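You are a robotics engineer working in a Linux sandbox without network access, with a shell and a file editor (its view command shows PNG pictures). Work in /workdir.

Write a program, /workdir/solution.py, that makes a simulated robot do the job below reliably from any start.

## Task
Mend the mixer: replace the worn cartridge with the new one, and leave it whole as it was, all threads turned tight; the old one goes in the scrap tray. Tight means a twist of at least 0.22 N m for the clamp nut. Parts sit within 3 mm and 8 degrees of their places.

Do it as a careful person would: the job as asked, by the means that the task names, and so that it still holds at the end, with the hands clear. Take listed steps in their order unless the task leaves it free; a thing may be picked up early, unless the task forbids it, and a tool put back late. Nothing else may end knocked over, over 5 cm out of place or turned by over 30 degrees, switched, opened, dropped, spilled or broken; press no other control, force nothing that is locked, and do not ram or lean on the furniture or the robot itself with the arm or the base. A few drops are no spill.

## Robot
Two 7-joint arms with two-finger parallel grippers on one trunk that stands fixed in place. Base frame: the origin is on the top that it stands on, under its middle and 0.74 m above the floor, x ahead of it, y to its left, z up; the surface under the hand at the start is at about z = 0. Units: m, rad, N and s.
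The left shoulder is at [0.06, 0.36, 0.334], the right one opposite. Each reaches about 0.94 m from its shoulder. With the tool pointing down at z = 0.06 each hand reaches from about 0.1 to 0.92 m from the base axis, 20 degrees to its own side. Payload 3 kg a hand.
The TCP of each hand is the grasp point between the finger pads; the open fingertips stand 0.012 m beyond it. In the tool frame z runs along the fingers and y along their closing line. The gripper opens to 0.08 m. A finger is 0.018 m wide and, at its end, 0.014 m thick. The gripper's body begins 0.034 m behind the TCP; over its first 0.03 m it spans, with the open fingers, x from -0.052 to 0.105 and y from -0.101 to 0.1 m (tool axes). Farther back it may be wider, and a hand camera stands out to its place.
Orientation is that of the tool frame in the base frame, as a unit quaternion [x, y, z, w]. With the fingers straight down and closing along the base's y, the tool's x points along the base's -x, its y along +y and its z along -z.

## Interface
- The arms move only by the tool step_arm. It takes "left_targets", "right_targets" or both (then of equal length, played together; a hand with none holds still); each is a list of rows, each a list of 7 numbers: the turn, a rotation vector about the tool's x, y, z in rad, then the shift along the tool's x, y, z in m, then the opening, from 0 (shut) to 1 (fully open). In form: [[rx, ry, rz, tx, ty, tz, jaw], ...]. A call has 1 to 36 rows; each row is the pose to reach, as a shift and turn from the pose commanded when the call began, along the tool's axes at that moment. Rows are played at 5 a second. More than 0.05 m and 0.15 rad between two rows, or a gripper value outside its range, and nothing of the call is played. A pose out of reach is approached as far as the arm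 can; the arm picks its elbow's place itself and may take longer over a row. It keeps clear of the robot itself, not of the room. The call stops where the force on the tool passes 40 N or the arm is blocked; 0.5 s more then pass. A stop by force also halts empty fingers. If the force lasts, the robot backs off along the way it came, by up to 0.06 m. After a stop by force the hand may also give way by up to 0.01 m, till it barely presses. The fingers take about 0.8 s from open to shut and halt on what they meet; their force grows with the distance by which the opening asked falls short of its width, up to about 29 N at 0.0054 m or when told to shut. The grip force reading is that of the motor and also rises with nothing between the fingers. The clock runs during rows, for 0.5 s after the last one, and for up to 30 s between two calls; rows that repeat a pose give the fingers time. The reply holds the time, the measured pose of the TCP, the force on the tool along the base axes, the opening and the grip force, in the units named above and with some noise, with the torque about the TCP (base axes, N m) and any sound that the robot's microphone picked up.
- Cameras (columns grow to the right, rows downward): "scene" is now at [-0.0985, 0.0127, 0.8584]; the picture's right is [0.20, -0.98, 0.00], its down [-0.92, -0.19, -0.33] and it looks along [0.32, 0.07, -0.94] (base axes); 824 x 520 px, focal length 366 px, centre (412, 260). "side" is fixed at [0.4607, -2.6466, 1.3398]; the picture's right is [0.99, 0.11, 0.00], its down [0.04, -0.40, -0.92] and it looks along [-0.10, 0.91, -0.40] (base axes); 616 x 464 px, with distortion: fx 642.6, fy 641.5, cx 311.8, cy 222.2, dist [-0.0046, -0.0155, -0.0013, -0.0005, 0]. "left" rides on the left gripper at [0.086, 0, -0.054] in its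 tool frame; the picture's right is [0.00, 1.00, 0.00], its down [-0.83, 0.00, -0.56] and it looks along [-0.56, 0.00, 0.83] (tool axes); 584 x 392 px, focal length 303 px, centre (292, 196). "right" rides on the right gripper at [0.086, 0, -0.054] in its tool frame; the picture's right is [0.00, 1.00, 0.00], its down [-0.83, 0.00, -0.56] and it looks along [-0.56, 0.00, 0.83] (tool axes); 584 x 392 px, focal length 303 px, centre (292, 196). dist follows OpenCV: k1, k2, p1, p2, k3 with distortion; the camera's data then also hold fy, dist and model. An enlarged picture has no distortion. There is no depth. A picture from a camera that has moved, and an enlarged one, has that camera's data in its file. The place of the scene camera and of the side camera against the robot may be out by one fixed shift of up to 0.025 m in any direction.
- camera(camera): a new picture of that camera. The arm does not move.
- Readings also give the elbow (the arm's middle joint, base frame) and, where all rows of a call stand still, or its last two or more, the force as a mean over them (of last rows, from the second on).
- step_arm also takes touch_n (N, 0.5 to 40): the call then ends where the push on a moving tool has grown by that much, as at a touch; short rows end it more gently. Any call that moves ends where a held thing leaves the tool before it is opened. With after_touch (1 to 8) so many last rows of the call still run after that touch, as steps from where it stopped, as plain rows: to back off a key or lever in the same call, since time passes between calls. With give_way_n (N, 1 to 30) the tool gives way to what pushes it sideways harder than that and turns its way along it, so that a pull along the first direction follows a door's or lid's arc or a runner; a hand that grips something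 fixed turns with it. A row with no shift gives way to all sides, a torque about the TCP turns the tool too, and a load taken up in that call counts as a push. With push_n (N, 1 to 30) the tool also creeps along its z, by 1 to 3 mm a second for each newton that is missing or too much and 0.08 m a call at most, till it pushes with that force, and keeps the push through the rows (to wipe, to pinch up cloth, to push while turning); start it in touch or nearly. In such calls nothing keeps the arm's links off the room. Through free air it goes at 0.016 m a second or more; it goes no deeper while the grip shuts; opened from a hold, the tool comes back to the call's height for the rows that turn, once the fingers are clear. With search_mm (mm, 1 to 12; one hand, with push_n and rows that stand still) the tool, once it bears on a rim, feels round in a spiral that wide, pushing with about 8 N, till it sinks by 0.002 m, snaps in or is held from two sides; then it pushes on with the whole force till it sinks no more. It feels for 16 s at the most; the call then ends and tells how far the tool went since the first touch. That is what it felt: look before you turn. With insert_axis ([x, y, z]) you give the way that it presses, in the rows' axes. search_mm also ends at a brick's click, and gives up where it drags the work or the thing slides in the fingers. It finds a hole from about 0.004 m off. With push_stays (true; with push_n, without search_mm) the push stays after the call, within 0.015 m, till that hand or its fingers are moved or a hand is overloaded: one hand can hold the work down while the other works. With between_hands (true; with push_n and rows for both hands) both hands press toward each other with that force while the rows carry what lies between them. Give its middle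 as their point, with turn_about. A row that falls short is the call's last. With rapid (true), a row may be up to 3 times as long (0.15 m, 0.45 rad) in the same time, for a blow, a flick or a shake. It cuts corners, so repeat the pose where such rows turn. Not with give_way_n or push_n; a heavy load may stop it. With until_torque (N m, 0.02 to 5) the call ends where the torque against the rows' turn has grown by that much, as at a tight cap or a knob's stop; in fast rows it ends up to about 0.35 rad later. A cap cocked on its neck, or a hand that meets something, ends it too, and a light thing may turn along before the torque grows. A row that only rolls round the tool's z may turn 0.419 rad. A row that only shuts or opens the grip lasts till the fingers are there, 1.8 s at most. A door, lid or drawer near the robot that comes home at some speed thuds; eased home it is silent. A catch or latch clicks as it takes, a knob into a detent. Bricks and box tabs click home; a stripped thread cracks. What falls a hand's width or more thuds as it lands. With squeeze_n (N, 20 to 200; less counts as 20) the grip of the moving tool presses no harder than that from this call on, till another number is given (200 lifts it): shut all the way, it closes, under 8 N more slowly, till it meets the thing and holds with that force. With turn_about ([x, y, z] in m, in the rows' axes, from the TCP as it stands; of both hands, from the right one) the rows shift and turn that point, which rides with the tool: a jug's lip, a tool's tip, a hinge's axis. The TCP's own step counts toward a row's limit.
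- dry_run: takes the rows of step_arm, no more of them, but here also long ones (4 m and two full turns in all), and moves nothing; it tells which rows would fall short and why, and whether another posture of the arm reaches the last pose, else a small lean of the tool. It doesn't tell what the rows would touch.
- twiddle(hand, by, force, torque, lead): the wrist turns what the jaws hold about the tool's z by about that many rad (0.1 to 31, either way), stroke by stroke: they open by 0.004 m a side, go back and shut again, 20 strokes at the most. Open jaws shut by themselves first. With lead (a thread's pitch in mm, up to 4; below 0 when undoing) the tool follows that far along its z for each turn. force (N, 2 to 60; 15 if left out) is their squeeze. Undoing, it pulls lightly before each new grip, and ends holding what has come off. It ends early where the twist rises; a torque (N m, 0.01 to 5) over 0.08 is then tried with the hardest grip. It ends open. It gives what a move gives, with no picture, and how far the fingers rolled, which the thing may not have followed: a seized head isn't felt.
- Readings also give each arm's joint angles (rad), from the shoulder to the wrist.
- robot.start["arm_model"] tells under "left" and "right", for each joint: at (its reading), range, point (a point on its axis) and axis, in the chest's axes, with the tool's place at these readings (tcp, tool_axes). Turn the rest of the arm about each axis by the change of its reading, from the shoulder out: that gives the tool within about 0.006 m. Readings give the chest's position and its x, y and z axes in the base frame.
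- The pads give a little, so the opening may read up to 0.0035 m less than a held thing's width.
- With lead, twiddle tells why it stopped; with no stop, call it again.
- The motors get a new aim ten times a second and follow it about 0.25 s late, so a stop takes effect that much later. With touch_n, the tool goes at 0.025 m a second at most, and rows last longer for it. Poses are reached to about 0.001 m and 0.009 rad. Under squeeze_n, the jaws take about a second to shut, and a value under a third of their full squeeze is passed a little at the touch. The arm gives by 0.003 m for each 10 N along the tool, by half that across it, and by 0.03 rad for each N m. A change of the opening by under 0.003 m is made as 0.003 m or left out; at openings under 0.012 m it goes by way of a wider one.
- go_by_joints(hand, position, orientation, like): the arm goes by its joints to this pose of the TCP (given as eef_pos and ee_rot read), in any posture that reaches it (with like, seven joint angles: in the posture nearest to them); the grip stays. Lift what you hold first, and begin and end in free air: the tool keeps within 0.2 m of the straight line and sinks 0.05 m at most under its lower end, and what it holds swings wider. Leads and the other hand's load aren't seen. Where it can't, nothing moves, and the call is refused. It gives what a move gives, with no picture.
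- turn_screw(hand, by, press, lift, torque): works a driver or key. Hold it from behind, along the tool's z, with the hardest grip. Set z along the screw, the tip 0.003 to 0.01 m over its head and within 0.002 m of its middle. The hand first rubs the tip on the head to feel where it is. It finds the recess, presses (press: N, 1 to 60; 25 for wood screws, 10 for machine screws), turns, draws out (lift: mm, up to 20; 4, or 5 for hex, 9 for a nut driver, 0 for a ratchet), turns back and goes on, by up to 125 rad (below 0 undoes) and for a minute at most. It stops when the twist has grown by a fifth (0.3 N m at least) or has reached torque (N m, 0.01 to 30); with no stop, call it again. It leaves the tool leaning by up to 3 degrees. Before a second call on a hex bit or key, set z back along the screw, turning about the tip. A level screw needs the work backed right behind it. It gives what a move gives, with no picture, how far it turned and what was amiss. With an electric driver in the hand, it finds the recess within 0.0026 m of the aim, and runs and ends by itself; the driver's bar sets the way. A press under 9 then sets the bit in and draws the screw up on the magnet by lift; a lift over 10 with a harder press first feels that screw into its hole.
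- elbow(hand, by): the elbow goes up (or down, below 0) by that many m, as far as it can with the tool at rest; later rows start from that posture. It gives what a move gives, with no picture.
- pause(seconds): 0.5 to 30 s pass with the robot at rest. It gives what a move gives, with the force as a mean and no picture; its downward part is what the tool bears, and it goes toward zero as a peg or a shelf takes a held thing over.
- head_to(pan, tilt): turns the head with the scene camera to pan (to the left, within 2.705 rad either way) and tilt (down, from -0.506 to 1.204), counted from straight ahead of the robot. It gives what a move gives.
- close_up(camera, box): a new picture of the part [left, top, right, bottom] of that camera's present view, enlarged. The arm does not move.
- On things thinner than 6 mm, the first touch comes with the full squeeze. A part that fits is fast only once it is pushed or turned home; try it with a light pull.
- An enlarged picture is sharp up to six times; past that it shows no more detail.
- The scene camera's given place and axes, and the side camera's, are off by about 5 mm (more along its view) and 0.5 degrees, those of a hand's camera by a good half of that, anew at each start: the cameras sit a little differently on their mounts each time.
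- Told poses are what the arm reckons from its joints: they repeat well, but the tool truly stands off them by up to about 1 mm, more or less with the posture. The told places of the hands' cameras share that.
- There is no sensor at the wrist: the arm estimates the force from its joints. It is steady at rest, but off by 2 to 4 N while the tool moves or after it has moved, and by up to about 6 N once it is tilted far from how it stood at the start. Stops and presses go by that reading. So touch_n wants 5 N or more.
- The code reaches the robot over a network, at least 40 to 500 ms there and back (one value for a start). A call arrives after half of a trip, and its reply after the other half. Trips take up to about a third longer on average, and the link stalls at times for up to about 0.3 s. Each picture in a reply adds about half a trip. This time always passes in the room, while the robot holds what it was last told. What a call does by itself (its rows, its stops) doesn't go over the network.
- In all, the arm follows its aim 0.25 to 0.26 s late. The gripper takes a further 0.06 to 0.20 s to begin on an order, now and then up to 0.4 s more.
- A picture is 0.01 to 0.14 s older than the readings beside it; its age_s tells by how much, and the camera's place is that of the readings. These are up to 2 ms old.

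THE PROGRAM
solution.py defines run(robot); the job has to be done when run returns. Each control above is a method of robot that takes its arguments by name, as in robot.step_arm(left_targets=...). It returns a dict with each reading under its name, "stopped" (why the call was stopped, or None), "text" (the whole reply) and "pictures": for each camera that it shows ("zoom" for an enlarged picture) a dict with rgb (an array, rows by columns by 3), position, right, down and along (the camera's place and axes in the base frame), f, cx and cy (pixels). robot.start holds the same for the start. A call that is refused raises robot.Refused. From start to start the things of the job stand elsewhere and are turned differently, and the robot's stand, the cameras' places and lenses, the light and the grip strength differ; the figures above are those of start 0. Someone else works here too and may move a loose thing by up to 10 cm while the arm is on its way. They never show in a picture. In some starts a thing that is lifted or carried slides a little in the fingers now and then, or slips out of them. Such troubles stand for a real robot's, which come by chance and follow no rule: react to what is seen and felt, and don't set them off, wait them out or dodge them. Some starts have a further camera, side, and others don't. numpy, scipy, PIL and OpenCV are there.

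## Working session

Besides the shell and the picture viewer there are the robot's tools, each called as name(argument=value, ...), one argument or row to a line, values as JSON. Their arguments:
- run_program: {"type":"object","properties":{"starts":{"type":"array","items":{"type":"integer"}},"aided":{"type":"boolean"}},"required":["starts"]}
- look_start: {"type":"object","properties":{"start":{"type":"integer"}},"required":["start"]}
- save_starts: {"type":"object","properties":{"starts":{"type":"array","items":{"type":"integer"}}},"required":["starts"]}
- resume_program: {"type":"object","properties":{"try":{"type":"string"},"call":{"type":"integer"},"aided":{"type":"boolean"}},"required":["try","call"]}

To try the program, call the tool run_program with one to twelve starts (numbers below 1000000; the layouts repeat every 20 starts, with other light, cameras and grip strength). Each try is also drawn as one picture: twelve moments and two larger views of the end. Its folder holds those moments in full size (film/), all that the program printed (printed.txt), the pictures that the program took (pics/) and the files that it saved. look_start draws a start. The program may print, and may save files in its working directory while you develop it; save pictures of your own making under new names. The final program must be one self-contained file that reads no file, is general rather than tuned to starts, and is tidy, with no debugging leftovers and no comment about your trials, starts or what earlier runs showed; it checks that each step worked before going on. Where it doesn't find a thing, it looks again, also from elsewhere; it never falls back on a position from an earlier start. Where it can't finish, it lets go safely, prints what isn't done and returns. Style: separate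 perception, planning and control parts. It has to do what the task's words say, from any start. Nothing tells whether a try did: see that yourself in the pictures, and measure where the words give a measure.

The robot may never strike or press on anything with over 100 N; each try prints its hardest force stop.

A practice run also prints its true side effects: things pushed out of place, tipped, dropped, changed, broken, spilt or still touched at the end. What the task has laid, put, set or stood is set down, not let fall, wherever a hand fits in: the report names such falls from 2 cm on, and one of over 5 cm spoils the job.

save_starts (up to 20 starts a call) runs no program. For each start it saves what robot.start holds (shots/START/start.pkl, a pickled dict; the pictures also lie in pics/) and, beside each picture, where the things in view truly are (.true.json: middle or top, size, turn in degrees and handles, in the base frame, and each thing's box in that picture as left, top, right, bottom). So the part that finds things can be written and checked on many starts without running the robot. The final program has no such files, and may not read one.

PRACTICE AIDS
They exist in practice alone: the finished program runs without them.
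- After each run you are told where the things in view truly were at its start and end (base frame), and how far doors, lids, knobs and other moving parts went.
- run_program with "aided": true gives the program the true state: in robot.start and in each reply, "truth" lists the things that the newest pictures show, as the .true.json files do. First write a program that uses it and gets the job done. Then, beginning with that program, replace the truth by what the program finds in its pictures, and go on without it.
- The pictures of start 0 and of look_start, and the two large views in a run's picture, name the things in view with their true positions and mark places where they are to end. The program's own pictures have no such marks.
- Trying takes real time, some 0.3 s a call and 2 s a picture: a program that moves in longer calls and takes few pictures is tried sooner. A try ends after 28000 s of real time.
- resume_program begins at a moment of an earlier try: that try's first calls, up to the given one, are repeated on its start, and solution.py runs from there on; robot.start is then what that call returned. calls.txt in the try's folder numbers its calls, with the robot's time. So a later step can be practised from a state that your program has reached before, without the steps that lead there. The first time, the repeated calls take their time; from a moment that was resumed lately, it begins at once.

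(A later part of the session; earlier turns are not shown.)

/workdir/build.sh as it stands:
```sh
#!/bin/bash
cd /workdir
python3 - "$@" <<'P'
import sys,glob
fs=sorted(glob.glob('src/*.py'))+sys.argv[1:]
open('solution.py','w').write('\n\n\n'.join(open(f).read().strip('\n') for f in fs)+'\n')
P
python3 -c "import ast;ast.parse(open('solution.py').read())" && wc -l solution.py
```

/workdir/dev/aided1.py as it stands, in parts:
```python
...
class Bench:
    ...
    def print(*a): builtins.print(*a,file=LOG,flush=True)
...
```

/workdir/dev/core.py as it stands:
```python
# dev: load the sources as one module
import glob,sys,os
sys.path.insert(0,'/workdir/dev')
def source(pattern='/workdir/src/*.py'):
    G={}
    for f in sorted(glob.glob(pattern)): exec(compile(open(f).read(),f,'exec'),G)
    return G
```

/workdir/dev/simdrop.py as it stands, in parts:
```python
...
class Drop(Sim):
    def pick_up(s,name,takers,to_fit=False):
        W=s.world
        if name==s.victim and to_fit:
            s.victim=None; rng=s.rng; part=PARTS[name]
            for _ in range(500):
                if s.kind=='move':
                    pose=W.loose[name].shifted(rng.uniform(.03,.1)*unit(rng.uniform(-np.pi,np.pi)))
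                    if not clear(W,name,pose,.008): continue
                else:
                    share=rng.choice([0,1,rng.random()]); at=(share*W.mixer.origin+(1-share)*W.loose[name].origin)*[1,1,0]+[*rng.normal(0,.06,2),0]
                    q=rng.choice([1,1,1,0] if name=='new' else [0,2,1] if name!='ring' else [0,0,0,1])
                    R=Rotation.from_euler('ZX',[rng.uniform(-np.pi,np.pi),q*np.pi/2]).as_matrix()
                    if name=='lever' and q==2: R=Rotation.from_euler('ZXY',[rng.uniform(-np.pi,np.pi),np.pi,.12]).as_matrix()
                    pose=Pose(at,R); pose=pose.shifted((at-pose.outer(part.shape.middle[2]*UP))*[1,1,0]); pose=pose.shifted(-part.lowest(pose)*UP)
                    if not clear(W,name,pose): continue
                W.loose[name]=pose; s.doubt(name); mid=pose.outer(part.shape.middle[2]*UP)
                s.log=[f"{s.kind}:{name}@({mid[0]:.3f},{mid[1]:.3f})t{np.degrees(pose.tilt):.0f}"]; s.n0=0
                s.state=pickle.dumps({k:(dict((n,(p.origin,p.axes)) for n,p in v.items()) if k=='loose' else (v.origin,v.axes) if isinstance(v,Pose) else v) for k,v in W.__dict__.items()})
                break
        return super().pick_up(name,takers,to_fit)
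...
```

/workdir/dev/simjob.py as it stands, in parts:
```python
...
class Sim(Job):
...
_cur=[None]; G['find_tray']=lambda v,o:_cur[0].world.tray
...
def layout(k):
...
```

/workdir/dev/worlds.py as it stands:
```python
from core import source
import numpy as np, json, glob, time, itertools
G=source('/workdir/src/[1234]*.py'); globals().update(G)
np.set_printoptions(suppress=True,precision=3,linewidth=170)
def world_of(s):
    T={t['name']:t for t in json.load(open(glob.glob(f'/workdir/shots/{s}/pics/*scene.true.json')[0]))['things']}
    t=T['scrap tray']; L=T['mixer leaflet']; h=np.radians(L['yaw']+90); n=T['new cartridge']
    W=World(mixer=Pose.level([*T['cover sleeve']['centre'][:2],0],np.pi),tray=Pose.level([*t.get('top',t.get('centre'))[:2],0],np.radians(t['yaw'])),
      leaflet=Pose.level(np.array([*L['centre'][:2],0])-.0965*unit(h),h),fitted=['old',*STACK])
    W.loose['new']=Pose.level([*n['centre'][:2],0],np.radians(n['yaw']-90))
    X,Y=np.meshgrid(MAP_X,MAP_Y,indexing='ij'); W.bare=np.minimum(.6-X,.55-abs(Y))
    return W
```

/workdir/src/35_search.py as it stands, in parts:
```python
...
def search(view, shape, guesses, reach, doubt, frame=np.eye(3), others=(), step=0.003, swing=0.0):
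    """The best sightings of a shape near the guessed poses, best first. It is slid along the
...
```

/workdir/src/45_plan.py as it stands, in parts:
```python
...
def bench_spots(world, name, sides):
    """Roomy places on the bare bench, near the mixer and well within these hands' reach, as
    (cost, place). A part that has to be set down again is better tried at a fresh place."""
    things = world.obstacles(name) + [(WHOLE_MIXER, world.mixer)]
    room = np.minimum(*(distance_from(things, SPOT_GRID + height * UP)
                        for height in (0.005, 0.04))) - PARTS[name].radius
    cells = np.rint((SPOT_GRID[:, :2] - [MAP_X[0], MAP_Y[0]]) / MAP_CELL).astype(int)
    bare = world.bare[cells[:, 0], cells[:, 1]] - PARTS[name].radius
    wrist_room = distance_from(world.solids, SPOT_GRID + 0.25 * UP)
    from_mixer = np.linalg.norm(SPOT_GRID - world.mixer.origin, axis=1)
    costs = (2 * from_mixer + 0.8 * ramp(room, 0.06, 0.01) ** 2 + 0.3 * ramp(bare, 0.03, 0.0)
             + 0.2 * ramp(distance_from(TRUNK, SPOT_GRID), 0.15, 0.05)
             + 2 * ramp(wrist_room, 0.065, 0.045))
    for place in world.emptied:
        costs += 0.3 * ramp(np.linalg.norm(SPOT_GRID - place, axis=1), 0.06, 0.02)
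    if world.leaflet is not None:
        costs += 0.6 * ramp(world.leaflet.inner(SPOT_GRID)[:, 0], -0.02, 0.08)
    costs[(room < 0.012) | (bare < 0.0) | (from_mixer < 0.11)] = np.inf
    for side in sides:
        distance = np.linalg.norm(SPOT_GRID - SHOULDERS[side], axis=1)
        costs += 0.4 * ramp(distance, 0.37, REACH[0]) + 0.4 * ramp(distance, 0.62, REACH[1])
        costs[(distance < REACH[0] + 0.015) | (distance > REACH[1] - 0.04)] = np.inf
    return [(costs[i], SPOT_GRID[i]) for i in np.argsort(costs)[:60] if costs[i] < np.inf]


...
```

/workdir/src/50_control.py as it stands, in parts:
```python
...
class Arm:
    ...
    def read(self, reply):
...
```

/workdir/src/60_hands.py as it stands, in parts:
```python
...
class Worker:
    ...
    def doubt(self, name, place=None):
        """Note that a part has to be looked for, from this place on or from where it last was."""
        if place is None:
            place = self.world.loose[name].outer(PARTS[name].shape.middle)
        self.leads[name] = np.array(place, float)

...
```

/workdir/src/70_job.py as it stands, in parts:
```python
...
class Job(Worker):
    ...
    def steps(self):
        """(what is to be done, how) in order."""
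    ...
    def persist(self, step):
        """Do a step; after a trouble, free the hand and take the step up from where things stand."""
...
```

```bash
cd /workdir; cat dev/p_drop.py | head -60; ls runs | grep -c .; grep -l "lever" runs/0[45]*/log.txt 2>/dev/null | wc -l
```

```text
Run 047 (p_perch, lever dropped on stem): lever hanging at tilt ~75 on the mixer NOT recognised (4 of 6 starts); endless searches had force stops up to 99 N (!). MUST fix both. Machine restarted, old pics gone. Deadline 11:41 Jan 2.
solution.py may be a PROBE build: always ./build.sh before finishing.
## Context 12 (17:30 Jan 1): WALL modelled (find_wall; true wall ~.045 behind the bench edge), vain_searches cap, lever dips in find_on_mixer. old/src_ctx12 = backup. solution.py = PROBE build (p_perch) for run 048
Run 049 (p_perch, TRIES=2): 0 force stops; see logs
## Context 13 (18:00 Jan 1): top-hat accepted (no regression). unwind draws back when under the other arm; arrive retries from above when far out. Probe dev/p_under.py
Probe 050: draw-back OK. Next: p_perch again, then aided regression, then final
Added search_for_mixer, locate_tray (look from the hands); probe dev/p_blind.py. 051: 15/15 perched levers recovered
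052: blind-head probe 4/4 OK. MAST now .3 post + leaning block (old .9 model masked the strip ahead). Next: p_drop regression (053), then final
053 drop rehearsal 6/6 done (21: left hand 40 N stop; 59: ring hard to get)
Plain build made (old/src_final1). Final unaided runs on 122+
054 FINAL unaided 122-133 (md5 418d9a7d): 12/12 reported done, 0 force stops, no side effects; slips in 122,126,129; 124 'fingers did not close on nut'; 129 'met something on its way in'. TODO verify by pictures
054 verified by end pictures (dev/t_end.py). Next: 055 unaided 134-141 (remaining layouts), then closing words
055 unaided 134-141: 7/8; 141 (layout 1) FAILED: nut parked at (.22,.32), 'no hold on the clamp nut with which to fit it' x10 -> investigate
_rng=np.random.default_rng(); _drops={}; _atravel=Arm.travel; _jtravel=Job.travel
DROPS=dict(lever=1,sleeve=1,nut=1,ring=1,old=1,new=2)
def _travel(self,move,back=0.0):
    name=self.load
    if name and not _S.get('rescuing') and _drops.get(name,0)<DROPS[name] and _rng.random()<.5:
        def cutshort(arm,poses,opening=None):
            Arm.travel=_atravel
            k=int(_rng.integers(1,max(2,min(len(poses),20)))); rows=arm.rows((poses+poses[-1:]*3)[:k+2])
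            for row in rows[arm.side+'_targets'][k-1:]: row[6]=1.0
            arm.call('step_arm',**rows); arm.set_opening(0.0); _drops[name]=_drops.get(name,0)+1
            log('DROPPED',name,arm.tool.origin*1000); raise Slipped('(dropped for practice)')
        Arm.travel=cutshort
    try: return _jtravel(self,move,back)
    finally: Arm.travel=_atravel
Job.travel=_travel
TRIES=8
201
64
```

```bash
cd /workdir; cat dev/trace.py | cut -c1-220 | head -70; cat lg
```

```text
# ---- dev tracing
import builtins, time as _time, traceback as _tb, functools as _ft
np.set_printoptions(suppress=True,precision=1,linewidth=200)
_LOG=open('log.txt','w'); _S=dict(truth={},t=0,n=0,job=None,depth=0,cpu=_time.process_time())
_NAMES={'mixer lever':'lever','cover sleeve':'sleeve','clamp nut':'nut','pressure ring':'ring','worn cartridge':'old','new cartridge':'new','scrap tray':'tray'}
def log(*a): builtins.print(f"{_S['n']:4d} {_S['t']:6.1f}",'  '*_S['depth'],*a,file=_LOG,flush=True)
class _Robot:
    def __init__(s,r): s._r=r; s.start=r.start; s.Refused=r.Refused; s._take(r.start)
    def _take(s,rep):
        _S['t']=rep.get('time_s',_S['t'])
        for t in rep.get('truth') or []:
            if t['name'] in _NAMES: _S['truth'][_NAMES[t['name']]]=dict(t,at=_S['n'])
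    def __getattr__(s,k):
        def f(**a):
            _S['n']+=1
            try: rep=getattr(s._r,k)(**a)
            except s.Refused as e: log('REFUSED',k,str(e)[:200]); raise
            s._take(rep); txt=rep['text']; j=_S['job']
            notes=[l[l.find('(row'):][:110] if k=='dry_run' else l[:150] for l in txt.split('\n') if l.startswith(('heard','fingers rolled')) or 'out of reach' in l or 'fall short' in l or (a.get('search_mm') and 'search
            st=rep.get('stopped') or ''
            if (notes or st or k in('twiddle','elbow','go_by_joints') or 'push_n' in a) and j:
                sd=j.arm.side
                log('.',k,{x:y for x,y in a.items() if x in('push_n','search_mm','touch_n')} or '','TOUCH' if 'as much as' in st else st[:110],*notes,*((np.array(rep[sd+'_eef_pos'])*1000,rep[sd+'_contact_force'],'q',*np.
            return rep
        return f
def _err(n,pose):
    t=_S['truth'].get(n)
    if pose is None: return 'None'
    s=f"at{pose.origin*1000} tilt {np.degrees(pose.tilt):.0f}"
    if t is None or 'centre' not in t: return s
    P=pose.outer(PARTS[n].shape.points); c=(P.min(0)+P.max(0))/2
    if t['tilt']<8:
        h=np.radians(t['yaw']-90); o=np.array([*t['centre'][:2],t['foot_top_z'][0]])-unit(h)*{'lever':.0298,'new':.0015,'old':.0015}.get(n,0)
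        s+=f" ERR{(pose.origin-o)*1000}"+(f" dh {np.degrees(wrap(pose.heading-h)):.1f}" if n in('lever','new') else '')
    else: s+=f" ERR~{(pose.outer(PARTS[n].shape.middle)-t['centre'])*1000}"
    return s+f" (true tilt {t['tilt']}{'' if t['at']>=_S['n']-1 else ' stale'})"
def _wrap(owner,name,after=None,quiet=False):
    f=owner[name] if isinstance(owner,dict) else getattr(owner,name)
    @_ft.wraps(f)
    def g(*a,**k):
        if not quiet: log('>',name,*[x if isinstance(x,(str,list)) else x*1000 for x in a if isinstance(x,(str,np.ndarray))]); _S['depth']+=1
        try: r=f(*a,**k)
        except SETBACKS as e:
            if not getattr(e,'_l',0): log('!!',name,e if isinstance(e,Trouble) else _tb.format_exc()); e._l=1
            raise
        finally: _S['depth']-=not quiet
        if after: log('=',name,after(r,*a,**k))
        return r
    owner.__setitem__(name,g) if isinstance(owner,dict) else setattr(owner,name,g)
for _n in 'set_aside scrap fit finish pick_up put_on_bench put_in_tray recover insert survey unwind unscrew screw_down draw_out make_room'.split(): _wrap(Job,_n)
_wrap(Job,'calibrate',lambda r,j,s:f"{j.cameras[s].mount.origin*1000} {Rotation.from_matrix(j.cameras[s].mount.axes).as_rotvec()*1000} mixer {j.world.mixer.origin*1000} {np.degrees(j.world.mixer.heading):.1f} "+_err('sle
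_wrap(Job,'inspect',lambda r,j,n,s:f'm{r[0]:.2f} '+_err(n,r[1]))
_wrap(Job,'go',lambda r,j,*a,**k:f"{r.side} {r.tool.origin*1000} twist,pitch,roll {np.degrees(stance_of(r.side,r.tool)[3:]).round()} q {' '.join('%.2f'%x for x in j.arm.joints[:3])}",True)
_wrap(Job,'check_hold',lambda r,j:f"{j.load} {j.held.origin*1000} lean {np.degrees(lean_of(j.held)):.1f} o {j.arm.opening} "+_err(j.load,j.arm.tool@j.held),True)
_G=globals(); _best=best_of
def best_of(s,least):
    _S['merit']=f"m{s[0].merit:.2f}({s[0].edges:.2f},{s[0].colour:.2f},{s[0].shown:.2f})" if s else 'none'; return _best(s,least)
_wrap(_G,'find_again',lambda r,v,n,*a,**k:f"{n} {_S['merit']} "+_err(n,r),True)
_wrap(_G,'find_in_hand',lambda r,*a:_S['merit']+(' NOT SEEN' if r is None else ''),True)
_wrap(_G,'find_tray',lambda r,*a:f"{_S['merit']} {None if r is None else r.origin*1000} true {_S['truth'].get('tray',{}).get('top')}",True)
_wrap(_G,'examine',lambda r,v,w,n,*a:f"{n} {len(v)} m{r[0]:.2f} "+_err(n,r[1][-1]),True)
_wrap(_G,'turn_to_tab',lambda r,v,p,*a:f"lead {r[1]:.1f} "+_err('new',p[-1].turned(r[0]*p[-1].axes[:,2])),True)
_wrap(_G,'measure_on_mixer',lambda r,v,n,*a:f"{n} m{r.merit:.2f} "+_err(n,r.pose),True)
_wrap(_G,'find_anywhere',lambda r,v,w,n,*a:f"{n} "+' | '.join(f"m{s.merit:.2f} {(s.pose.origin*1000).round()} t{np.degrees(s.pose.tilt):.0f}" for s in r[:3])+f" TRUE {_S['truth'].get(n,{}).get('centre')} {_S['truth'].get
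_wrap(_G,'is_bare',lambda r,*a:str(r),True)
import pickle as _pk
_REC=[]
def _plain(x):
    if isinstance(x,View): return ('View',x.told.origin,x.centre,x.focal,_plain(x.camera),_plain(x.told))
    if isinstance(x,Pose): return ('Pose',x.origin,x.axes)
#!/bin/bash
# lg RUNGLOB [pattern] : filtered log
for d in /workdir/runs/$1; do echo "## $(basename $d)"; if [ -n "$2" ]; then grep -E "$2" $d/log.txt; else cat $d/log.txt; fi | sed 's/  */ /g' | cut -c1-${W:-190} | awk '{k=($4=="dry_run"); if(k&&p){c++}else{if(c)print "   (+"c" dry)"; c=0; print}; p=k}'; done
```

```bash
cd /workdir; for d in runs/0[2-5]*; do [ -f $d/log.txt ] && grep -E "= (inspect|find_again).*(lever)?.*true tilt" $d/log.txt >/dev/null; done; python3 - <<'EOF'
import glob,re,collections
# all holds that were slanted by more than 20 degrees, per run and part
for d in sorted(glob.glob('/workdir/runs/0[2-5]*')):
    try: L=open(d+'/log.txt').read().split('\n')
    except: continue
    seq=collections.OrderedDict(); fresh=None
    for l in L:
        m=re.search(r'> pick_up (\w+)',l)
        if m: fresh=m.group(1)
        m=re.search(r'= check_hold (\w+) .*? lean (-?[\d.]+)',l)
        if m and fresh==m.group(1):
            seq.setdefault(fresh,[]).append(round(float(m.group(2)))); fresh=None
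    s={k:v for k,v in seq.items() if any(abs(x)>45 for x in v)}
    if s: print(d[14:].replace('_start','/'),s)
EOF
```

```text
025/0 {'old': [-98]}
025/5 {'sleeve': [0, 0, -151, -71, 0], 'new': [0, 50, 106, -82, 0]}
030/27 {'lever': [-150, -106, -72, 0]}
030/28 {'old': [-108], 'nut': [-77, 0], 'lever': [0, -150, -159, 123, -69, 0]}
030/30 {'old': [-78]}
032/41 {'old': [99]}
032/52 {'old': [78]}
032/59 {'old': [0, 90], 'sleeve': [0, 0, -152, -71, 0, 0, 0, 0, 0, 0, 0, 0]}
032/64 {'old': [90], 'new': [0, 98, 98, -74, 0, 0, 0, 0, 0, 0, 0, 0, 0, 0]}
038/60 {'new': [0, 82, 86, -78, 0], 'nut': [-152, -70, 0], 'lever': [-166, -163, 0]}
038/61 {'old': [110], 'new': [-1, -86, -86, -74, 0, -82, -75, 0, 0]}
038/63 {'sleeve': [-151, -90, 0]}
038/65 {'new': [0, 45, 114, -73, 0], 'nut': [-152, -78, 0], 'lever': [0, -153, 0]}
038/68 {'old': [0, 111], 'new': [0, 50, 0, 106, -82, 0], 'sleeve': [111, -66, 0]}
039/91 {'sleeve': [0, 180, -128, -152, 0]}
040/96 {'sleeve': [-180, -152, -82, 0]}
045/109 {'sleeve': [-1, 123, -90, 0], 'lever': [0, 133, -84, 0]}
045/116 {'new': [-48, 0]}
047/103 {'lever': [126, -70, 0, 8, 0, 0]}
047/110 {'lever': [16, 0, -154, 122, 61, -1]}
047/115 {'lever': [-13, 0, -62, 0]}
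049/102 {'lever': [0, 0, 0, 87, -73, 0]}
049/109 {'lever': [138, -91]}
049/115 {'lever': [-13, 0, -79, -4, 0, 0]}
049/121 {'lever': [-67, 0, 0, 0]}
051/102 {'lever': [0, 0, -48, 0, -154, 89, 0]}
051/107 {'lever': [0, -73, 0, -80, 0, 0]}
051/115 {'lever': [0, 0, -70, 0, -1, 0, -68]}
051/121 {'lever': [66, 0, 0, 0, 0, 0]}
053/21 {'old': [66, 90]}
053/35 {'sleeve': [121, -74, 0]}
053/38 {'new': [94, -70, 0, 0], 'lever': [121, -157, 0]}
053/59 {'old': [0, -118]}
```

```bash
cd /workdir; ./build.sh; python3 dev/lint.py; ./build.sh dev/trace.py; md5sum solution.py; df -h /workdir | tail -1
```

```text
2465 solution.py
unused: ['run']
attrs never read: []
undefined: set()
long lines: []
['                print(f"trying again: {trouble}")', '            print(f"Stopped: {trouble}. Not done:", "; ".join(what for what, _ in steps[index:]))', '    print("The mixer is whole again, and the worn cartridge is in the scrap tray.")']
2556 solution.py
6377d4eade016af037dce52d7dc73762  solution.py
/dev/vda        252G  2.7G   79G   4% /
```

run_program(
  starts=[141,121,101,127,135,123],
  aided=true,
)

```text
start 141: the program ran to its end; ended at 882 s after 412 calls; force stops 0; side effects: none; picture: runs/056_start141/film.png
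truly, at the start (base frame, m): new cartridge middle [0.174, -0.03, 0.036], turned -22.0 degrees; cover sleeve middle [0.182, 0.1, 0.104], turned -90.0 degrees; mixer lever middle [0.152, 0.1, 0.139], turned -90.0 degrees; scrap tray top [0.101, -0.131, 0.004], turned -89.0 degrees; mixer leaflet middle [0.406, 0.104, 0.133], turned -101.0 degrees
truly, at the end (base frame, m): new cartridge middle [0.181, 0.1, 0.104], turned -91.0 degrees; cover sleeve middle [0.182, 0.1, 0.104], turned -101.0 degrees; mixer lever middle [0.152, 0.1, 0.139], turned -90.0 degrees; worn cartridge middle [0.1, -0.131, 0.04], turned -65.0 degrees; scrap tray top [0.101, -0.131, 0.004], turned -89.0 degrees
The mixer is whole again, and the worn cartridge is in the scrap tray.
cpu 43 calls 412

start 121: the program ran to its end; ended at 909 s after 411 calls; force stops 0; side effects: none; picture: runs/056_start121/film.png
truly, at the start (base frame, m): new cartridge middle [0.174, -0.03, 0.036], turned -22.0 degrees; cover sleeve middle [0.182, 0.1, 0.104], turned -90.0 degrees; mixer lever middle [0.152, 0.1, 0.139], turned -90.0 degrees; scrap tray top [0.101, -0.131, 0.004], turned -89.0 degrees; mixer leaflet middle [0.406, 0.104, 0.133], turned -101.0 degrees
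truly, at the end (base frame, m): new cartridge middle [0.181, 0.1, 0.104], turned -89.0 degrees; cover sleeve middle [0.182, 0.1, 0.104], turned -103.0 degrees; mixer lever middle [0.152, 0.1, 0.139], turned -90.0 degrees; worn cartridge middle [0.103, -0.131, 0.04], turned -174.0 degrees; scrap tray top [0.101, -0.131, 0.004], turned -89.0 degrees
The mixer is whole again, and the worn cartridge is in the scrap tray.
cpu 42 calls 411

start 101: the program ran to its end; ended at 1046 s after 443 calls; force stops 0; side effects: none; picture: runs/056_start101/film.png
truly, at the start (base frame, m): new cartridge middle [0.174, -0.03, 0.036], turned -22.0 degrees; cover sleeve middle [0.182, 0.1, 0.104], turned -90.0 degrees; mixer lever middle [0.152, 0.1, 0.139], turned -90.0 degrees; scrap tray top [0.101, -0.131, 0.004], turned -89.0 degrees; mixer leaflet middle [0.406, 0.104, 0.133], turned -101.0 degrees
truly, at the end (base frame, m): new cartridge middle [0.18, 0.1, 0.104], turned -90.0 degrees; cover sleeve middle [0.182, 0.1, 0.104], turned -92.0 degrees; mixer lever middle [0.152, 0.1, 0.139], turned -90.0 degrees; worn cartridge middle [0.104, -0.133, 0.04], turned 107.0 degrees; scrap tray top [0.101, -0.131, 0.004], turned -89.0 degrees
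trying again: the fingers did not close on the pressure ring
The mixer is whole again, and the worn cartridge is in the scrap tray.
cpu 52 calls 443

start 127: the program ran to its end; ended at 888 s after 414 calls; force stops 0; side effects: none; picture: runs/056_start127/film.png
truly, at the start (base frame, m): new cartridge middle [0.217, 0.182, 0.036], turned -145.0 degrees; cover sleeve middle [0.182, 0.0, 0.104], turned -90.0 degrees; mixer lever middle [0.152, 0.0, 0.139], turned -90.0 degrees; scrap tray top [0.159, -0.24, 0.004], turned -98.0 degrees; mixer leaflet middle [0.505, 0.009, 0.133], turned -84.0 degrees
truly, at the end (base frame, m): new cartridge middle [0.181, 0.0, 0.104], turned -90.0 degrees; cover sleeve middle [0.182, 0.0, 0.104], turned -86.0 degrees; mixer lever middle [0.152, 0.0, 0.139], turned -90.0 degrees; worn cartridge middle [0.147, -0.257, 0.04], turned -149.0 degrees; scrap tray top [0.159, -0.24, 0.004], turned -98.0 degrees
The mixer is whole again, and the worn cartridge is in the scrap tray.
cpu 43 calls 414

start 135: the program ran to its end; ended at 904 s after 408 calls; force stops 0; side effects: none; picture: runs/056_start135/film.png
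truly, at the start (base frame, m): new cartridge middle [0.312, 0.018, 0.036], turned -175.0 degrees; cover sleeve middle [0.232, 0.15, 0.104], turned -90.0 degrees; mixer lever middle [0.202, 0.15, 0.139], turned -90.0 degrees; scrap tray top [0.128, -0.104, 0.004], turned -72.0 degrees; mixer leaflet middle [0.578, 0.202, 0.133], turned -94.0 degrees
truly, at the end (base frame, m): new cartridge middle [0.231, 0.15, 0.104], turned -91.0 degrees; cover sleeve middle [0.232, 0.15, 0.104], turned -82.0 degrees; mixer lever middle [0.202, 0.15, 0.139], turned -90.0 degrees; worn cartridge middle [0.125, -0.103, 0.04], turned -115.0 degrees; scrap tray top [0.128, -0.104, 0.004], turned -72.0 degrees; mixer leaflet middle [0.578, 0.202, 0.133], turned -94.0 degrees
The mixer is whole again, and the worn cartridge is in the scrap tray.
cpu 38 calls 408

start 123: the program ran to its end; ended at 931 s after 411 calls; force stops 0; side effects: none; picture: runs/056_start123/film.png
truly, at the start (base frame, m): new cartridge middle [0.276, 0.172, 0.036], turned -100.0 degrees; cover sleeve middle [0.232, 0.05, 0.104], turned -90.0 degrees; mixer lever middle [0.202, 0.05, 0.139], turned -90.0 degrees; scrap tray top [0.336, -0.133, 0.004], turned -75.0 degrees; mixer leaflet middle [0.574, 0.127, 0.133], turned -84.0 degrees
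truly, at the end (base frame, m): new cartridge middle [0.23, 0.05, 0.104], turned -90.0 degrees; cover sleeve middle [0.232, 0.05, 0.104], turned -40.0 degrees; mixer lever middle [0.202, 0.05, 0.139], turned -91.0 degrees; worn cartridge middle [0.335, -0.135, 0.04], turned -84.0 degrees; scrap tray top [0.336, -0.133, 0.004], turned -75.0 degrees
trying again: the fingers did not close on the pressure ring
The mixer is whole again, and the worn cartridge is in the scrap tray.
cpu 44 calls 411
```

```bash
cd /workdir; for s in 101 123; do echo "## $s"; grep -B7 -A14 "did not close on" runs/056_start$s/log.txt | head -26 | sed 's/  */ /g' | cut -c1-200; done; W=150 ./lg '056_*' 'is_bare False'
```

```text
## 101
 252 599.9 = check_hold new [-0.1 0.2 49.3] lean 0.2 o 0.0229 at[183.1 100.1 114.8] tilt 0 ERR[ 0.6 0.1 -0.2] dh 0.1 (true tilt 0)
 256 608.7 . step_arm {'touch_n': 7.0} TOUCH [182.7 99.7 116.5] [-1.4, 2.3, 1.5] q 0.8 0.22 0.48
 259 612.5 = measure_on_mixer new m0.63 at[182. 99.7 68.4] tilt 0 ERR[ 0.5 -0.3 0.4] dh 0.4 (true tilt 0)
 259 612.5 > fit ring
 259 612.5 > pick_up ring
 262 623.7 = go right [ 399.9 -200.4 14.4] twist,pitch,roll [-38. 0. -0.] q 0.64 0.05 -0.20
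 263 623.7 = find_again ring m0.57(0.57,0.98,1.00) at[ 399.6 -200.4 -0.2] tilt 0 ERR[-0.4 -0.4 -0.2] (true tilt 0)
 268 632.7 !! pick_up the fingers did not close on the pressure ring
 268 632.7 > recover
 270 636.1 > fit ring
 270 636.1 > pick_up ring
 270 636.1 > inspect ring [ 399.9 -200.4 4.9]
 272 638.0 = go right [ 399.9 -200.4 100. ] twist,pitch,roll [-42. -0. 0.] q 0.63 0.03 -0.19
 273 638.0 = examine ring 1 m0.01 at[ 407.6 -214.7 15.4] tilt 56 ERR[-81.4 -29.7 15.4] (true tilt 0)
 273 638.0 = inspect m0.01 at[ 407.6 -214.7 15.4] tilt 56 ERR[-81.4 -29.7 15.4] (true tilt 0)
 275 643.0 = go right [ 399.9 -200.4 240. ] twist,pitch,roll [-20. -0. 0.] q 0.57 -0.39 -0.14
 276 643.0 = find_anywhere ring m0.56 [ 488. -185. -0.] t0 | m0.15 [278. -41. 19.] t90 | m0.14 [246. 74. 28.] t90 TRUE [0.489, -0.185, 0.005] 0
 276 643.0 > inspect ring [ 487.7 -185.3 5. ]
 278 649.8 = go right [ 487.7 -205.3 140. ] twist,pitch,roll [-70. -0. 0.] q 0.65 0.09 -0.29
 279 649.8 = examine ring 1 m0.63 at[ 488.9 -186.1 0. ] tilt 0 ERR[-0.1 -1.1 0. ] (true tilt 0)
 279 649.8 = inspect m0.63 at[ 488.9 -186.1 0. ] tilt 0 ERR[-0.1 -1.1 0. ] (true tilt 0)
 279 649.8 !! go no hand gets there
## 123
 207 484.0 = check_hold new [ 0.3 -0. 49.5] lean -0.1 o 0.023 at[231.2 50.1 115.6] tilt 0 ERR[-0.3 0.1 -0.4] dh -0.1 (true tilt 0)
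 211 492.6 . step_arm {'touch_n': 7.0} TOUCH [232.6 49.7 116.9] [0.6, -0.1, 3.3] q 1.2 0.12 -0.03
 214 496.6 = measure_on_mixer new m0.59 at[231.3 50.1 68.6] tilt 0 ERR[-1.2 0.1 0.6] dh -0.7 (true tilt 0)
 214 496.6 > fit ring
 214 496.6 > pick_up ring
 216 502.1 = go right [ 99.6 120.1 14.3] twist,pitch,roll [ 3. 0. -0.] q 1.27 0.27 0.20
 217 502.1 = find_again ring m0.60(0.60,0.96,1.00) at[ 99.6 120.1 -0.4] tilt 0 ERR[-0.4 0.1 -0.4] (true tilt 0)
 222 510.9 !! pick_up the fingers did not close on the pressure ring
 222 510.9 > recover
 224 514.2 > fit ring
 224 514.2 > pick_up ring
 224 514.2 > inspect ring [ 99.6 120. 4.8]
 226 516.1 = go right [ 99.6 120. 100. ] twist,pitch,roll [-5. -0. 0.] q 1.01 0.28 0.44
 227 516.1 = examine ring 1 m0.01 at[121.3 113.4 15.4] tilt 56 ERR[ 19.3 -102.6 15.4] (true tilt 0)
 227 516.1 = inspect m0.01 at[121.3 113.4 15.4] tilt 56 ERR[ 19.3 -102.6 15.4] (true tilt 0)
 229 520.5 = go right [ 99.6 120. 240. ] twist,pitch,roll [-5. -0. 0.] q 0.94 -0.08 0.55
 230 520.5 = find_anywhere ring m0.64 [102. 216. -0.] t0 | m0.26 [308. 413. 18.] t90 | m0.10 [334. 151. 18.] t90 TRUE [0.102, 0.216, 0.005] 0
 230 520.5 > inspect ring [101.8 215.8 4.9]
 232 527.0 = go right [101.8 115.8 160. ] twist,pitch,roll [-5. -0. 0.] q 0.93 0.10 0.55
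 233 527.0 = examine ring 1 m0.64 at[101.5 215.3 -0.1] tilt 0 ERR[-0.5 -0.7 -0.1] (true tilt 0)
 233 527.0 = inspect m0.64 at[101.5 215.3 -0.1] tilt 0 ERR[-0.5 -0.7 -0.1] (true tilt 0)
 233 527.0 > inspect nut [180.2 199.8 10.7]
## 056_start101
## 056_start121
## 056_start123
## 056_start127
## 056_start135
## 056_start141
```

```bash
cd /workdir/dev; export OMP_NUM_THREADS=1 OPENBLAS_NUM_THREADS=1; sed -i 's/rng.uniform(.03,.1)/rng.uniform(.06,.1)/; s/if not clear(W,name,pose,.008)/if not clear(W,name,pose,.004)/' simdrop.py; (KIND=move G=4 python3 simdrop.py 'range(300,700)' > sim_move.txt 2>&1) & sleep 575; cat sim_move.txt | cut -c1-260
```

```text
(no output)
```

```bash
cd /workdir/dev; sleep 570; cat sim_move.txt | cut -c1-260
```

```text
503 m[0.232 0.049] t[ 0.335 -0.133] l[0.482 0.113] FAIL no hand gets at the pressure ring 0 move:ring@(0.058,0.057)t0 !no hand gets at the pressure ring !no hand gets at the pressure ring !no hand gets at the pressure ring
563 m[0.232 0.05 ] t[ 0.339 -0.13 ] l[0.481 0.116] FAIL no hand gets at the pressure ring 0 move:ring@(0.086,0.062)t0 !no hand gets at the pressure ring !no hand gets at the pressure ring !no hand gets at the pressure ring
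583 m[0.233 0.051] t[ 0.335 -0.129] l[0.48 0.12] FAIL no hand gets at the pressure ring 0 move:ring@(0.095,0.042)t0 !no hand gets at the pressure ring !no hand gets at the pressure ring !no hand gets at the pressure ring
```

```bash
cd /workdir/dev; sleep 120; tail -n +4 sim_move.txt | cut -c1-200; cat > t_park.py <<'EOF'
from simjob import *
import simjob,re
def park(k):
    W,rng=layout(k); J=Sim(W,rng); simjob._cur[0]=J; J.doubt('new'); n=W.loose['new'].origin[:2]
    for what,step in list(J.steps())[1:6]: J.persist(step)
    return f"{k:2d} m{W.mixer.origin[:2].round(2)} n{n.round(2)} "+' '.join(x[1:] for x in J.log if x[0]=='v')
if __name__=='__main__':
    from multiprocessing import Pool
    print('\n'.join(Pool(2).map(park,range(20))))
EOF
export OMP_NUM_THREADS=1 OPENBLAS_NUM_THREADS=1; python3 t_park.py
```

```text
 0 m[ 0.28 -0.  ] n[0.15 0.13] (0.28,0.16) (0.38,0.14) (0.36,-0.14) (0.40,-0.02) (0.40,0.06) (0.17,-0.14)
 1 m[0.18 0.1 ] n[ 0.17 -0.03] (0.24,0.24) (0.26,0.32) (0.38,-0.20) (0.22,-0.08) (0.24,-0.02) (0.10,-0.13)
 2 m[0.28 0.1 ] n[0.38 0.06] (0.30,-0.06) (0.40,-0.04) (0.28,0.24) (0.40,0.14) (0.15,-0.04)
 3 m[0.23 0.05] n[0.28 0.17] (0.36,0.02) (0.36,0.12) (0.18,0.20) (0.10,0.12) (0.33,-0.13)
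 4 m[0.28 0.1 ] n[0.36 0.13] (0.42,0.04) (0.34,-0.06) (0.28,0.24) (0.24,-0.04) (0.46,0.12) (0.25,-0.17)
 5 m[0.28 0.1 ] n[0.12 0.05] (0.42,0.04) (0.42,0.14) (0.30,-0.06) (0.28,0.24) (0.40,-0.06) (0.28,-0.20)
 6 m[0.28 0.1 ] n[0.14 0.12] (0.42,0.04) (0.42,0.14) (0.38,-0.06) (0.28,0.24) (0.25,-0.09)
 7 m[0.18 0.  ] n[0.22 0.18] (0.32,-0.04) (0.32,0.06) (0.14,0.14) (0.30,0.16) (0.34,-0.14) (0.16,-0.24)
 8 m[ 0.28 -0.  ] n[0.28 0.16] (0.38,0.12) (0.18,0.14) (0.36,0.22) (0.08,0.12) (0.32,-0.12) (0.16,-0.15)
 9 m[0.28 0.  ] n[0.16 0.16] (0.30,0.16) (0.38,-0.18) (0.12,0.08) (0.26,0.24) (0.32,-0.12) (0.24,-0.23)
10 m[0.28 0.15] n[0.41 0.18] (0.20,0.00) (0.14,0.08) (0.42,-0.12) (0.40,0.10) (0.35,-0.01)
11 m[0.28 0.1 ] n[0.29 0.26] (0.12,0.16) (0.16,0.00) (0.32,-0.04) (0.36,0.22) (0.36,-0.14) (0.24,-0.12)
12 m[0.28 0.1 ] n[0.15 0.13] (0.32,-0.04) (0.28,0.26) (0.38,0.22) (0.16,0.02) (0.34,-0.12) (0.19,-0.11)
13 m[0.28 0.15] n[0.33 0.29] (0.24,0.00) (0.14,0.08) (0.36,0.02) (0.40,0.20) (0.34,-0.11)
14 m[0.28 0.15] n[0.26 0.3 ] (0.42,0.10) (0.14,0.06) (0.42,0.00) (0.40,0.20) (0.30,-0.02)
15 m[0.23 0.15] n[0.31 0.02] (0.36,0.12) (0.22,0.00) (0.36,0.22) (0.30,-0.08) (0.38,-0.04) (0.13,-0.10)
16 m[0.28 0.  ] n[ 0.07 -0.07] (0.42,0.06) (0.28,0.16) (0.38,0.16) (0.14,0.12) (0.39,-0.14)
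17 m[0.28 0.15] n[0.35 0.27] (0.30,0.00) (0.14,0.06) (0.34,-0.10) (0.10,0.14) (0.36,0.04) (0.21,-0.14)
18 m[0.28 0.1 ] n[0.11 0.1 ] (0.38,-0.02) (0.28,0.24) (0.16,-0.02) (0.40,-0.12) (0.28,-0.11)
19 m[0.28 0.  ] n[ 0.16 -0.13] (0.28,0.16) (0.40,-0.02) (0.14,0.08) (0.36,0.12) (0.38,-0.10) (0.33,-0.22)
```

```bash
cd /workdir/dev; pgrep -f simdrop | wc -l; tail -n +4 sim_move.txt | cut -c1-200; rm -rf /tmp/srcB; cp -r ../src /tmp/srcB; sed -i 's/0.2 \* ramp(distance_from(TRUNK, SPOT_GRID), 0.15, 0.05)/0.5 * ramp(distance_from(TRUNK, SPOT_GRID), 0.15, 0.08)/' /tmp/srcB/45_plan.py; export OMP_NUM_THREADS=1 OPENBLAS_NUM_THREADS=1; SRC=/tmp/srcB python3 t_park.py
```

```text
0
400 ok 397 acts [  3 300  90   6   1] cpu 6
 0 m[ 0.28 -0.  ] n[0.15 0.13] (0.28,0.16) (0.38,0.14) (0.36,-0.14) (0.40,-0.02) (0.40,0.06) (0.17,-0.14)
 1 m[0.18 0.1 ] n[ 0.17 -0.03] (0.24,0.24) (0.40,-0.22) (0.22,-0.08) (0.26,0.32) (0.24,-0.02) (0.10,-0.13)
 2 m[0.28 0.1 ] n[0.38 0.06] (0.30,-0.06) (0.40,-0.04) (0.28,0.24) (0.40,0.14) (0.15,-0.04)
 3 m[0.23 0.05] n[0.28 0.17] (0.36,0.02) (0.36,0.12) (0.36,0.22) (0.20,0.18) (0.33,-0.13)
 4 m[0.28 0.1 ] n[0.36 0.13] (0.42,0.04) (0.34,-0.06) (0.28,0.24) (0.24,-0.04) (0.46,0.12) (0.25,-0.17)
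 5 m[0.28 0.1 ] n[0.12 0.05] (0.42,0.04) (0.42,0.14) (0.30,-0.06) (0.28,0.24) (0.40,-0.06) (0.28,-0.20)
 6 m[0.28 0.1 ] n[0.14 0.12] (0.42,0.04) (0.42,0.14) (0.38,-0.06) (0.28,0.24) (0.25,-0.09)
 7 m[0.18 0.  ] n[0.22 0.18] (0.32,-0.04) (0.32,0.06) (0.14,0.14) (0.30,0.16) (0.34,-0.14) (0.16,-0.24)
 8 m[ 0.28 -0.  ] n[0.28 0.16] (0.38,0.12) (0.18,0.14) (0.36,0.22) (0.28,0.24) (0.32,-0.12) (0.16,-0.15)
 9 m[0.28 0.  ] n[0.16 0.16] (0.30,0.16) (0.38,-0.18) (0.28,0.26) (0.30,-0.12) (0.36,0.10) (0.24,-0.23)
10 m[0.28 0.15] n[0.41 0.18] (0.20,0.00) (0.10,0.14) (0.30,0.30) (0.40,0.10) (0.35,-0.01)
11 m[0.28 0.1 ] n[0.29 0.26] (0.12,0.14) (0.32,-0.04) (0.36,-0.14) (0.36,0.22) (0.16,0.00) (0.24,-0.12)
12 m[0.28 0.1 ] n[0.15 0.13] (0.32,-0.04) (0.28,0.24) (0.38,0.22) (0.16,0.02) (0.34,-0.12) (0.19,-0.11)
13 m[0.28 0.15] n[0.33 0.29] (0.24,0.00) (0.36,0.02) (0.12,0.14) (0.40,0.20) (0.34,-0.11)
14 m[0.28 0.15] n[0.26 0.3 ] (0.42,0.10) (0.42,0.00) (0.42,0.20) (0.12,0.14) (0.30,-0.02)
15 m[0.23 0.15] n[0.31 0.02] (0.36,0.12) (0.22,0.00) (0.36,0.22) (0.30,-0.08) (0.38,-0.04) (0.13,-0.10)
16 m[0.28 0.  ] n[ 0.07 -0.07] (0.42,0.06) (0.28,0.16) (0.38,0.16) (0.40,-0.02) (0.39,-0.14)
17 m[0.28 0.15] n[0.35 0.27] (0.30,0.00) (0.34,-0.10) (0.12,0.14) (0.16,0.06) (0.36,0.04) (0.21,-0.14)
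18 m[0.28 0.1 ] n[0.11 0.1 ] (0.38,-0.02) (0.28,0.24) (0.40,-0.14) (0.20,-0.02) (0.28,-0.11)
19 m[0.28 0.  ] n[ 0.16 -0.13] (0.28,0.16) (0.40,-0.02) (0.36,0.14) (0.42,-0.12) (0.38,0.06) (0.33,-0.22)
```

```bash
cd /workdir/dev; cp /tmp/srcB/45_plan.py ../src/45_plan.py; export OMP_NUM_THREADS=1 OPENBLAS_NUM_THREADS=1; (REFUSE=0.15 G=12 W=500 python3 simjob.py 'range(100,180)' > sim_real.txt 2>&1; REFUSE=0.1 G=13 W=500 python3 simjob.py 'range(1100,1160)' > sim_rand.txt 2>&1; KIND=move G=4 python3 simdrop.py 'range(400,600)' > sim_move.txt 2>&1) & sleep 575; cat sim_real.txt sim_rand.txt | cut -c1-450
```

```text
80 ok 80 grips [28 48  4] cpu 8
60 ok 60 grips [22 29  9] cpu 7
```

```bash
cd /workdir/dev; sleep 570; cat sim_rand.txt sim_move.txt | cut -c1-450; pgrep -f simdrop | wc -l
```

```text
60 ok 60 grips [22 29  9] cpu 7
200 ok 200 acts [  0 163  35   2] cpu 6
0
```

```bash
cd /workdir; ./build.sh; python3 dev/lint.py; md5sum solution.py; rm -rf old/src_final2; cp -r src old/src_final2; diff <(cat old/src_final1/*.py) <(cat src/*.py)
```

```text
2465 solution.py
unused: ['run']
attrs never read: []
undefined: set()
long lines: []
['                print(f"trying again: {trouble}")', '            print(f"Stopped: {trouble}. Not done:", "; ".join(what for what, _ in steps[index:]))', '    print("The mixer is whole again, and the worn cartridge is in the scrap tray.")']
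99fa8770d4b73efc62cc1f928de93bb7  solution.py
395a396
>     emptied: list = field(default_factory=list)    # places that a loose part has been taken from
1426d1426
<                 break
1467c1467
<     (cost, place)."""
---
>     (cost, place). A part that has to be set down again is better tried at a fresh place."""
1472a1473
>     wrist_room = distance_from(world.solids, SPOT_GRID + 0.25 * UP)
1475c1476,1479
<              + 0.2 * ramp(distance_from(TRUNK, SPOT_GRID), 0.15, 0.05))
---
>              + 0.5 * ramp(distance_from(TRUNK, SPOT_GRID), 0.15, 0.08)
>              + 2 * ramp(wrist_room, 0.065, 0.045))
>     for place in world.emptied:
>         costs += 0.3 * ramp(np.linalg.norm(SPOT_GRID - place, axis=1), 0.06, 0.02)
2042a2047
>             self.world.emptied.append(seen.origin * [1, 1, 0])
```

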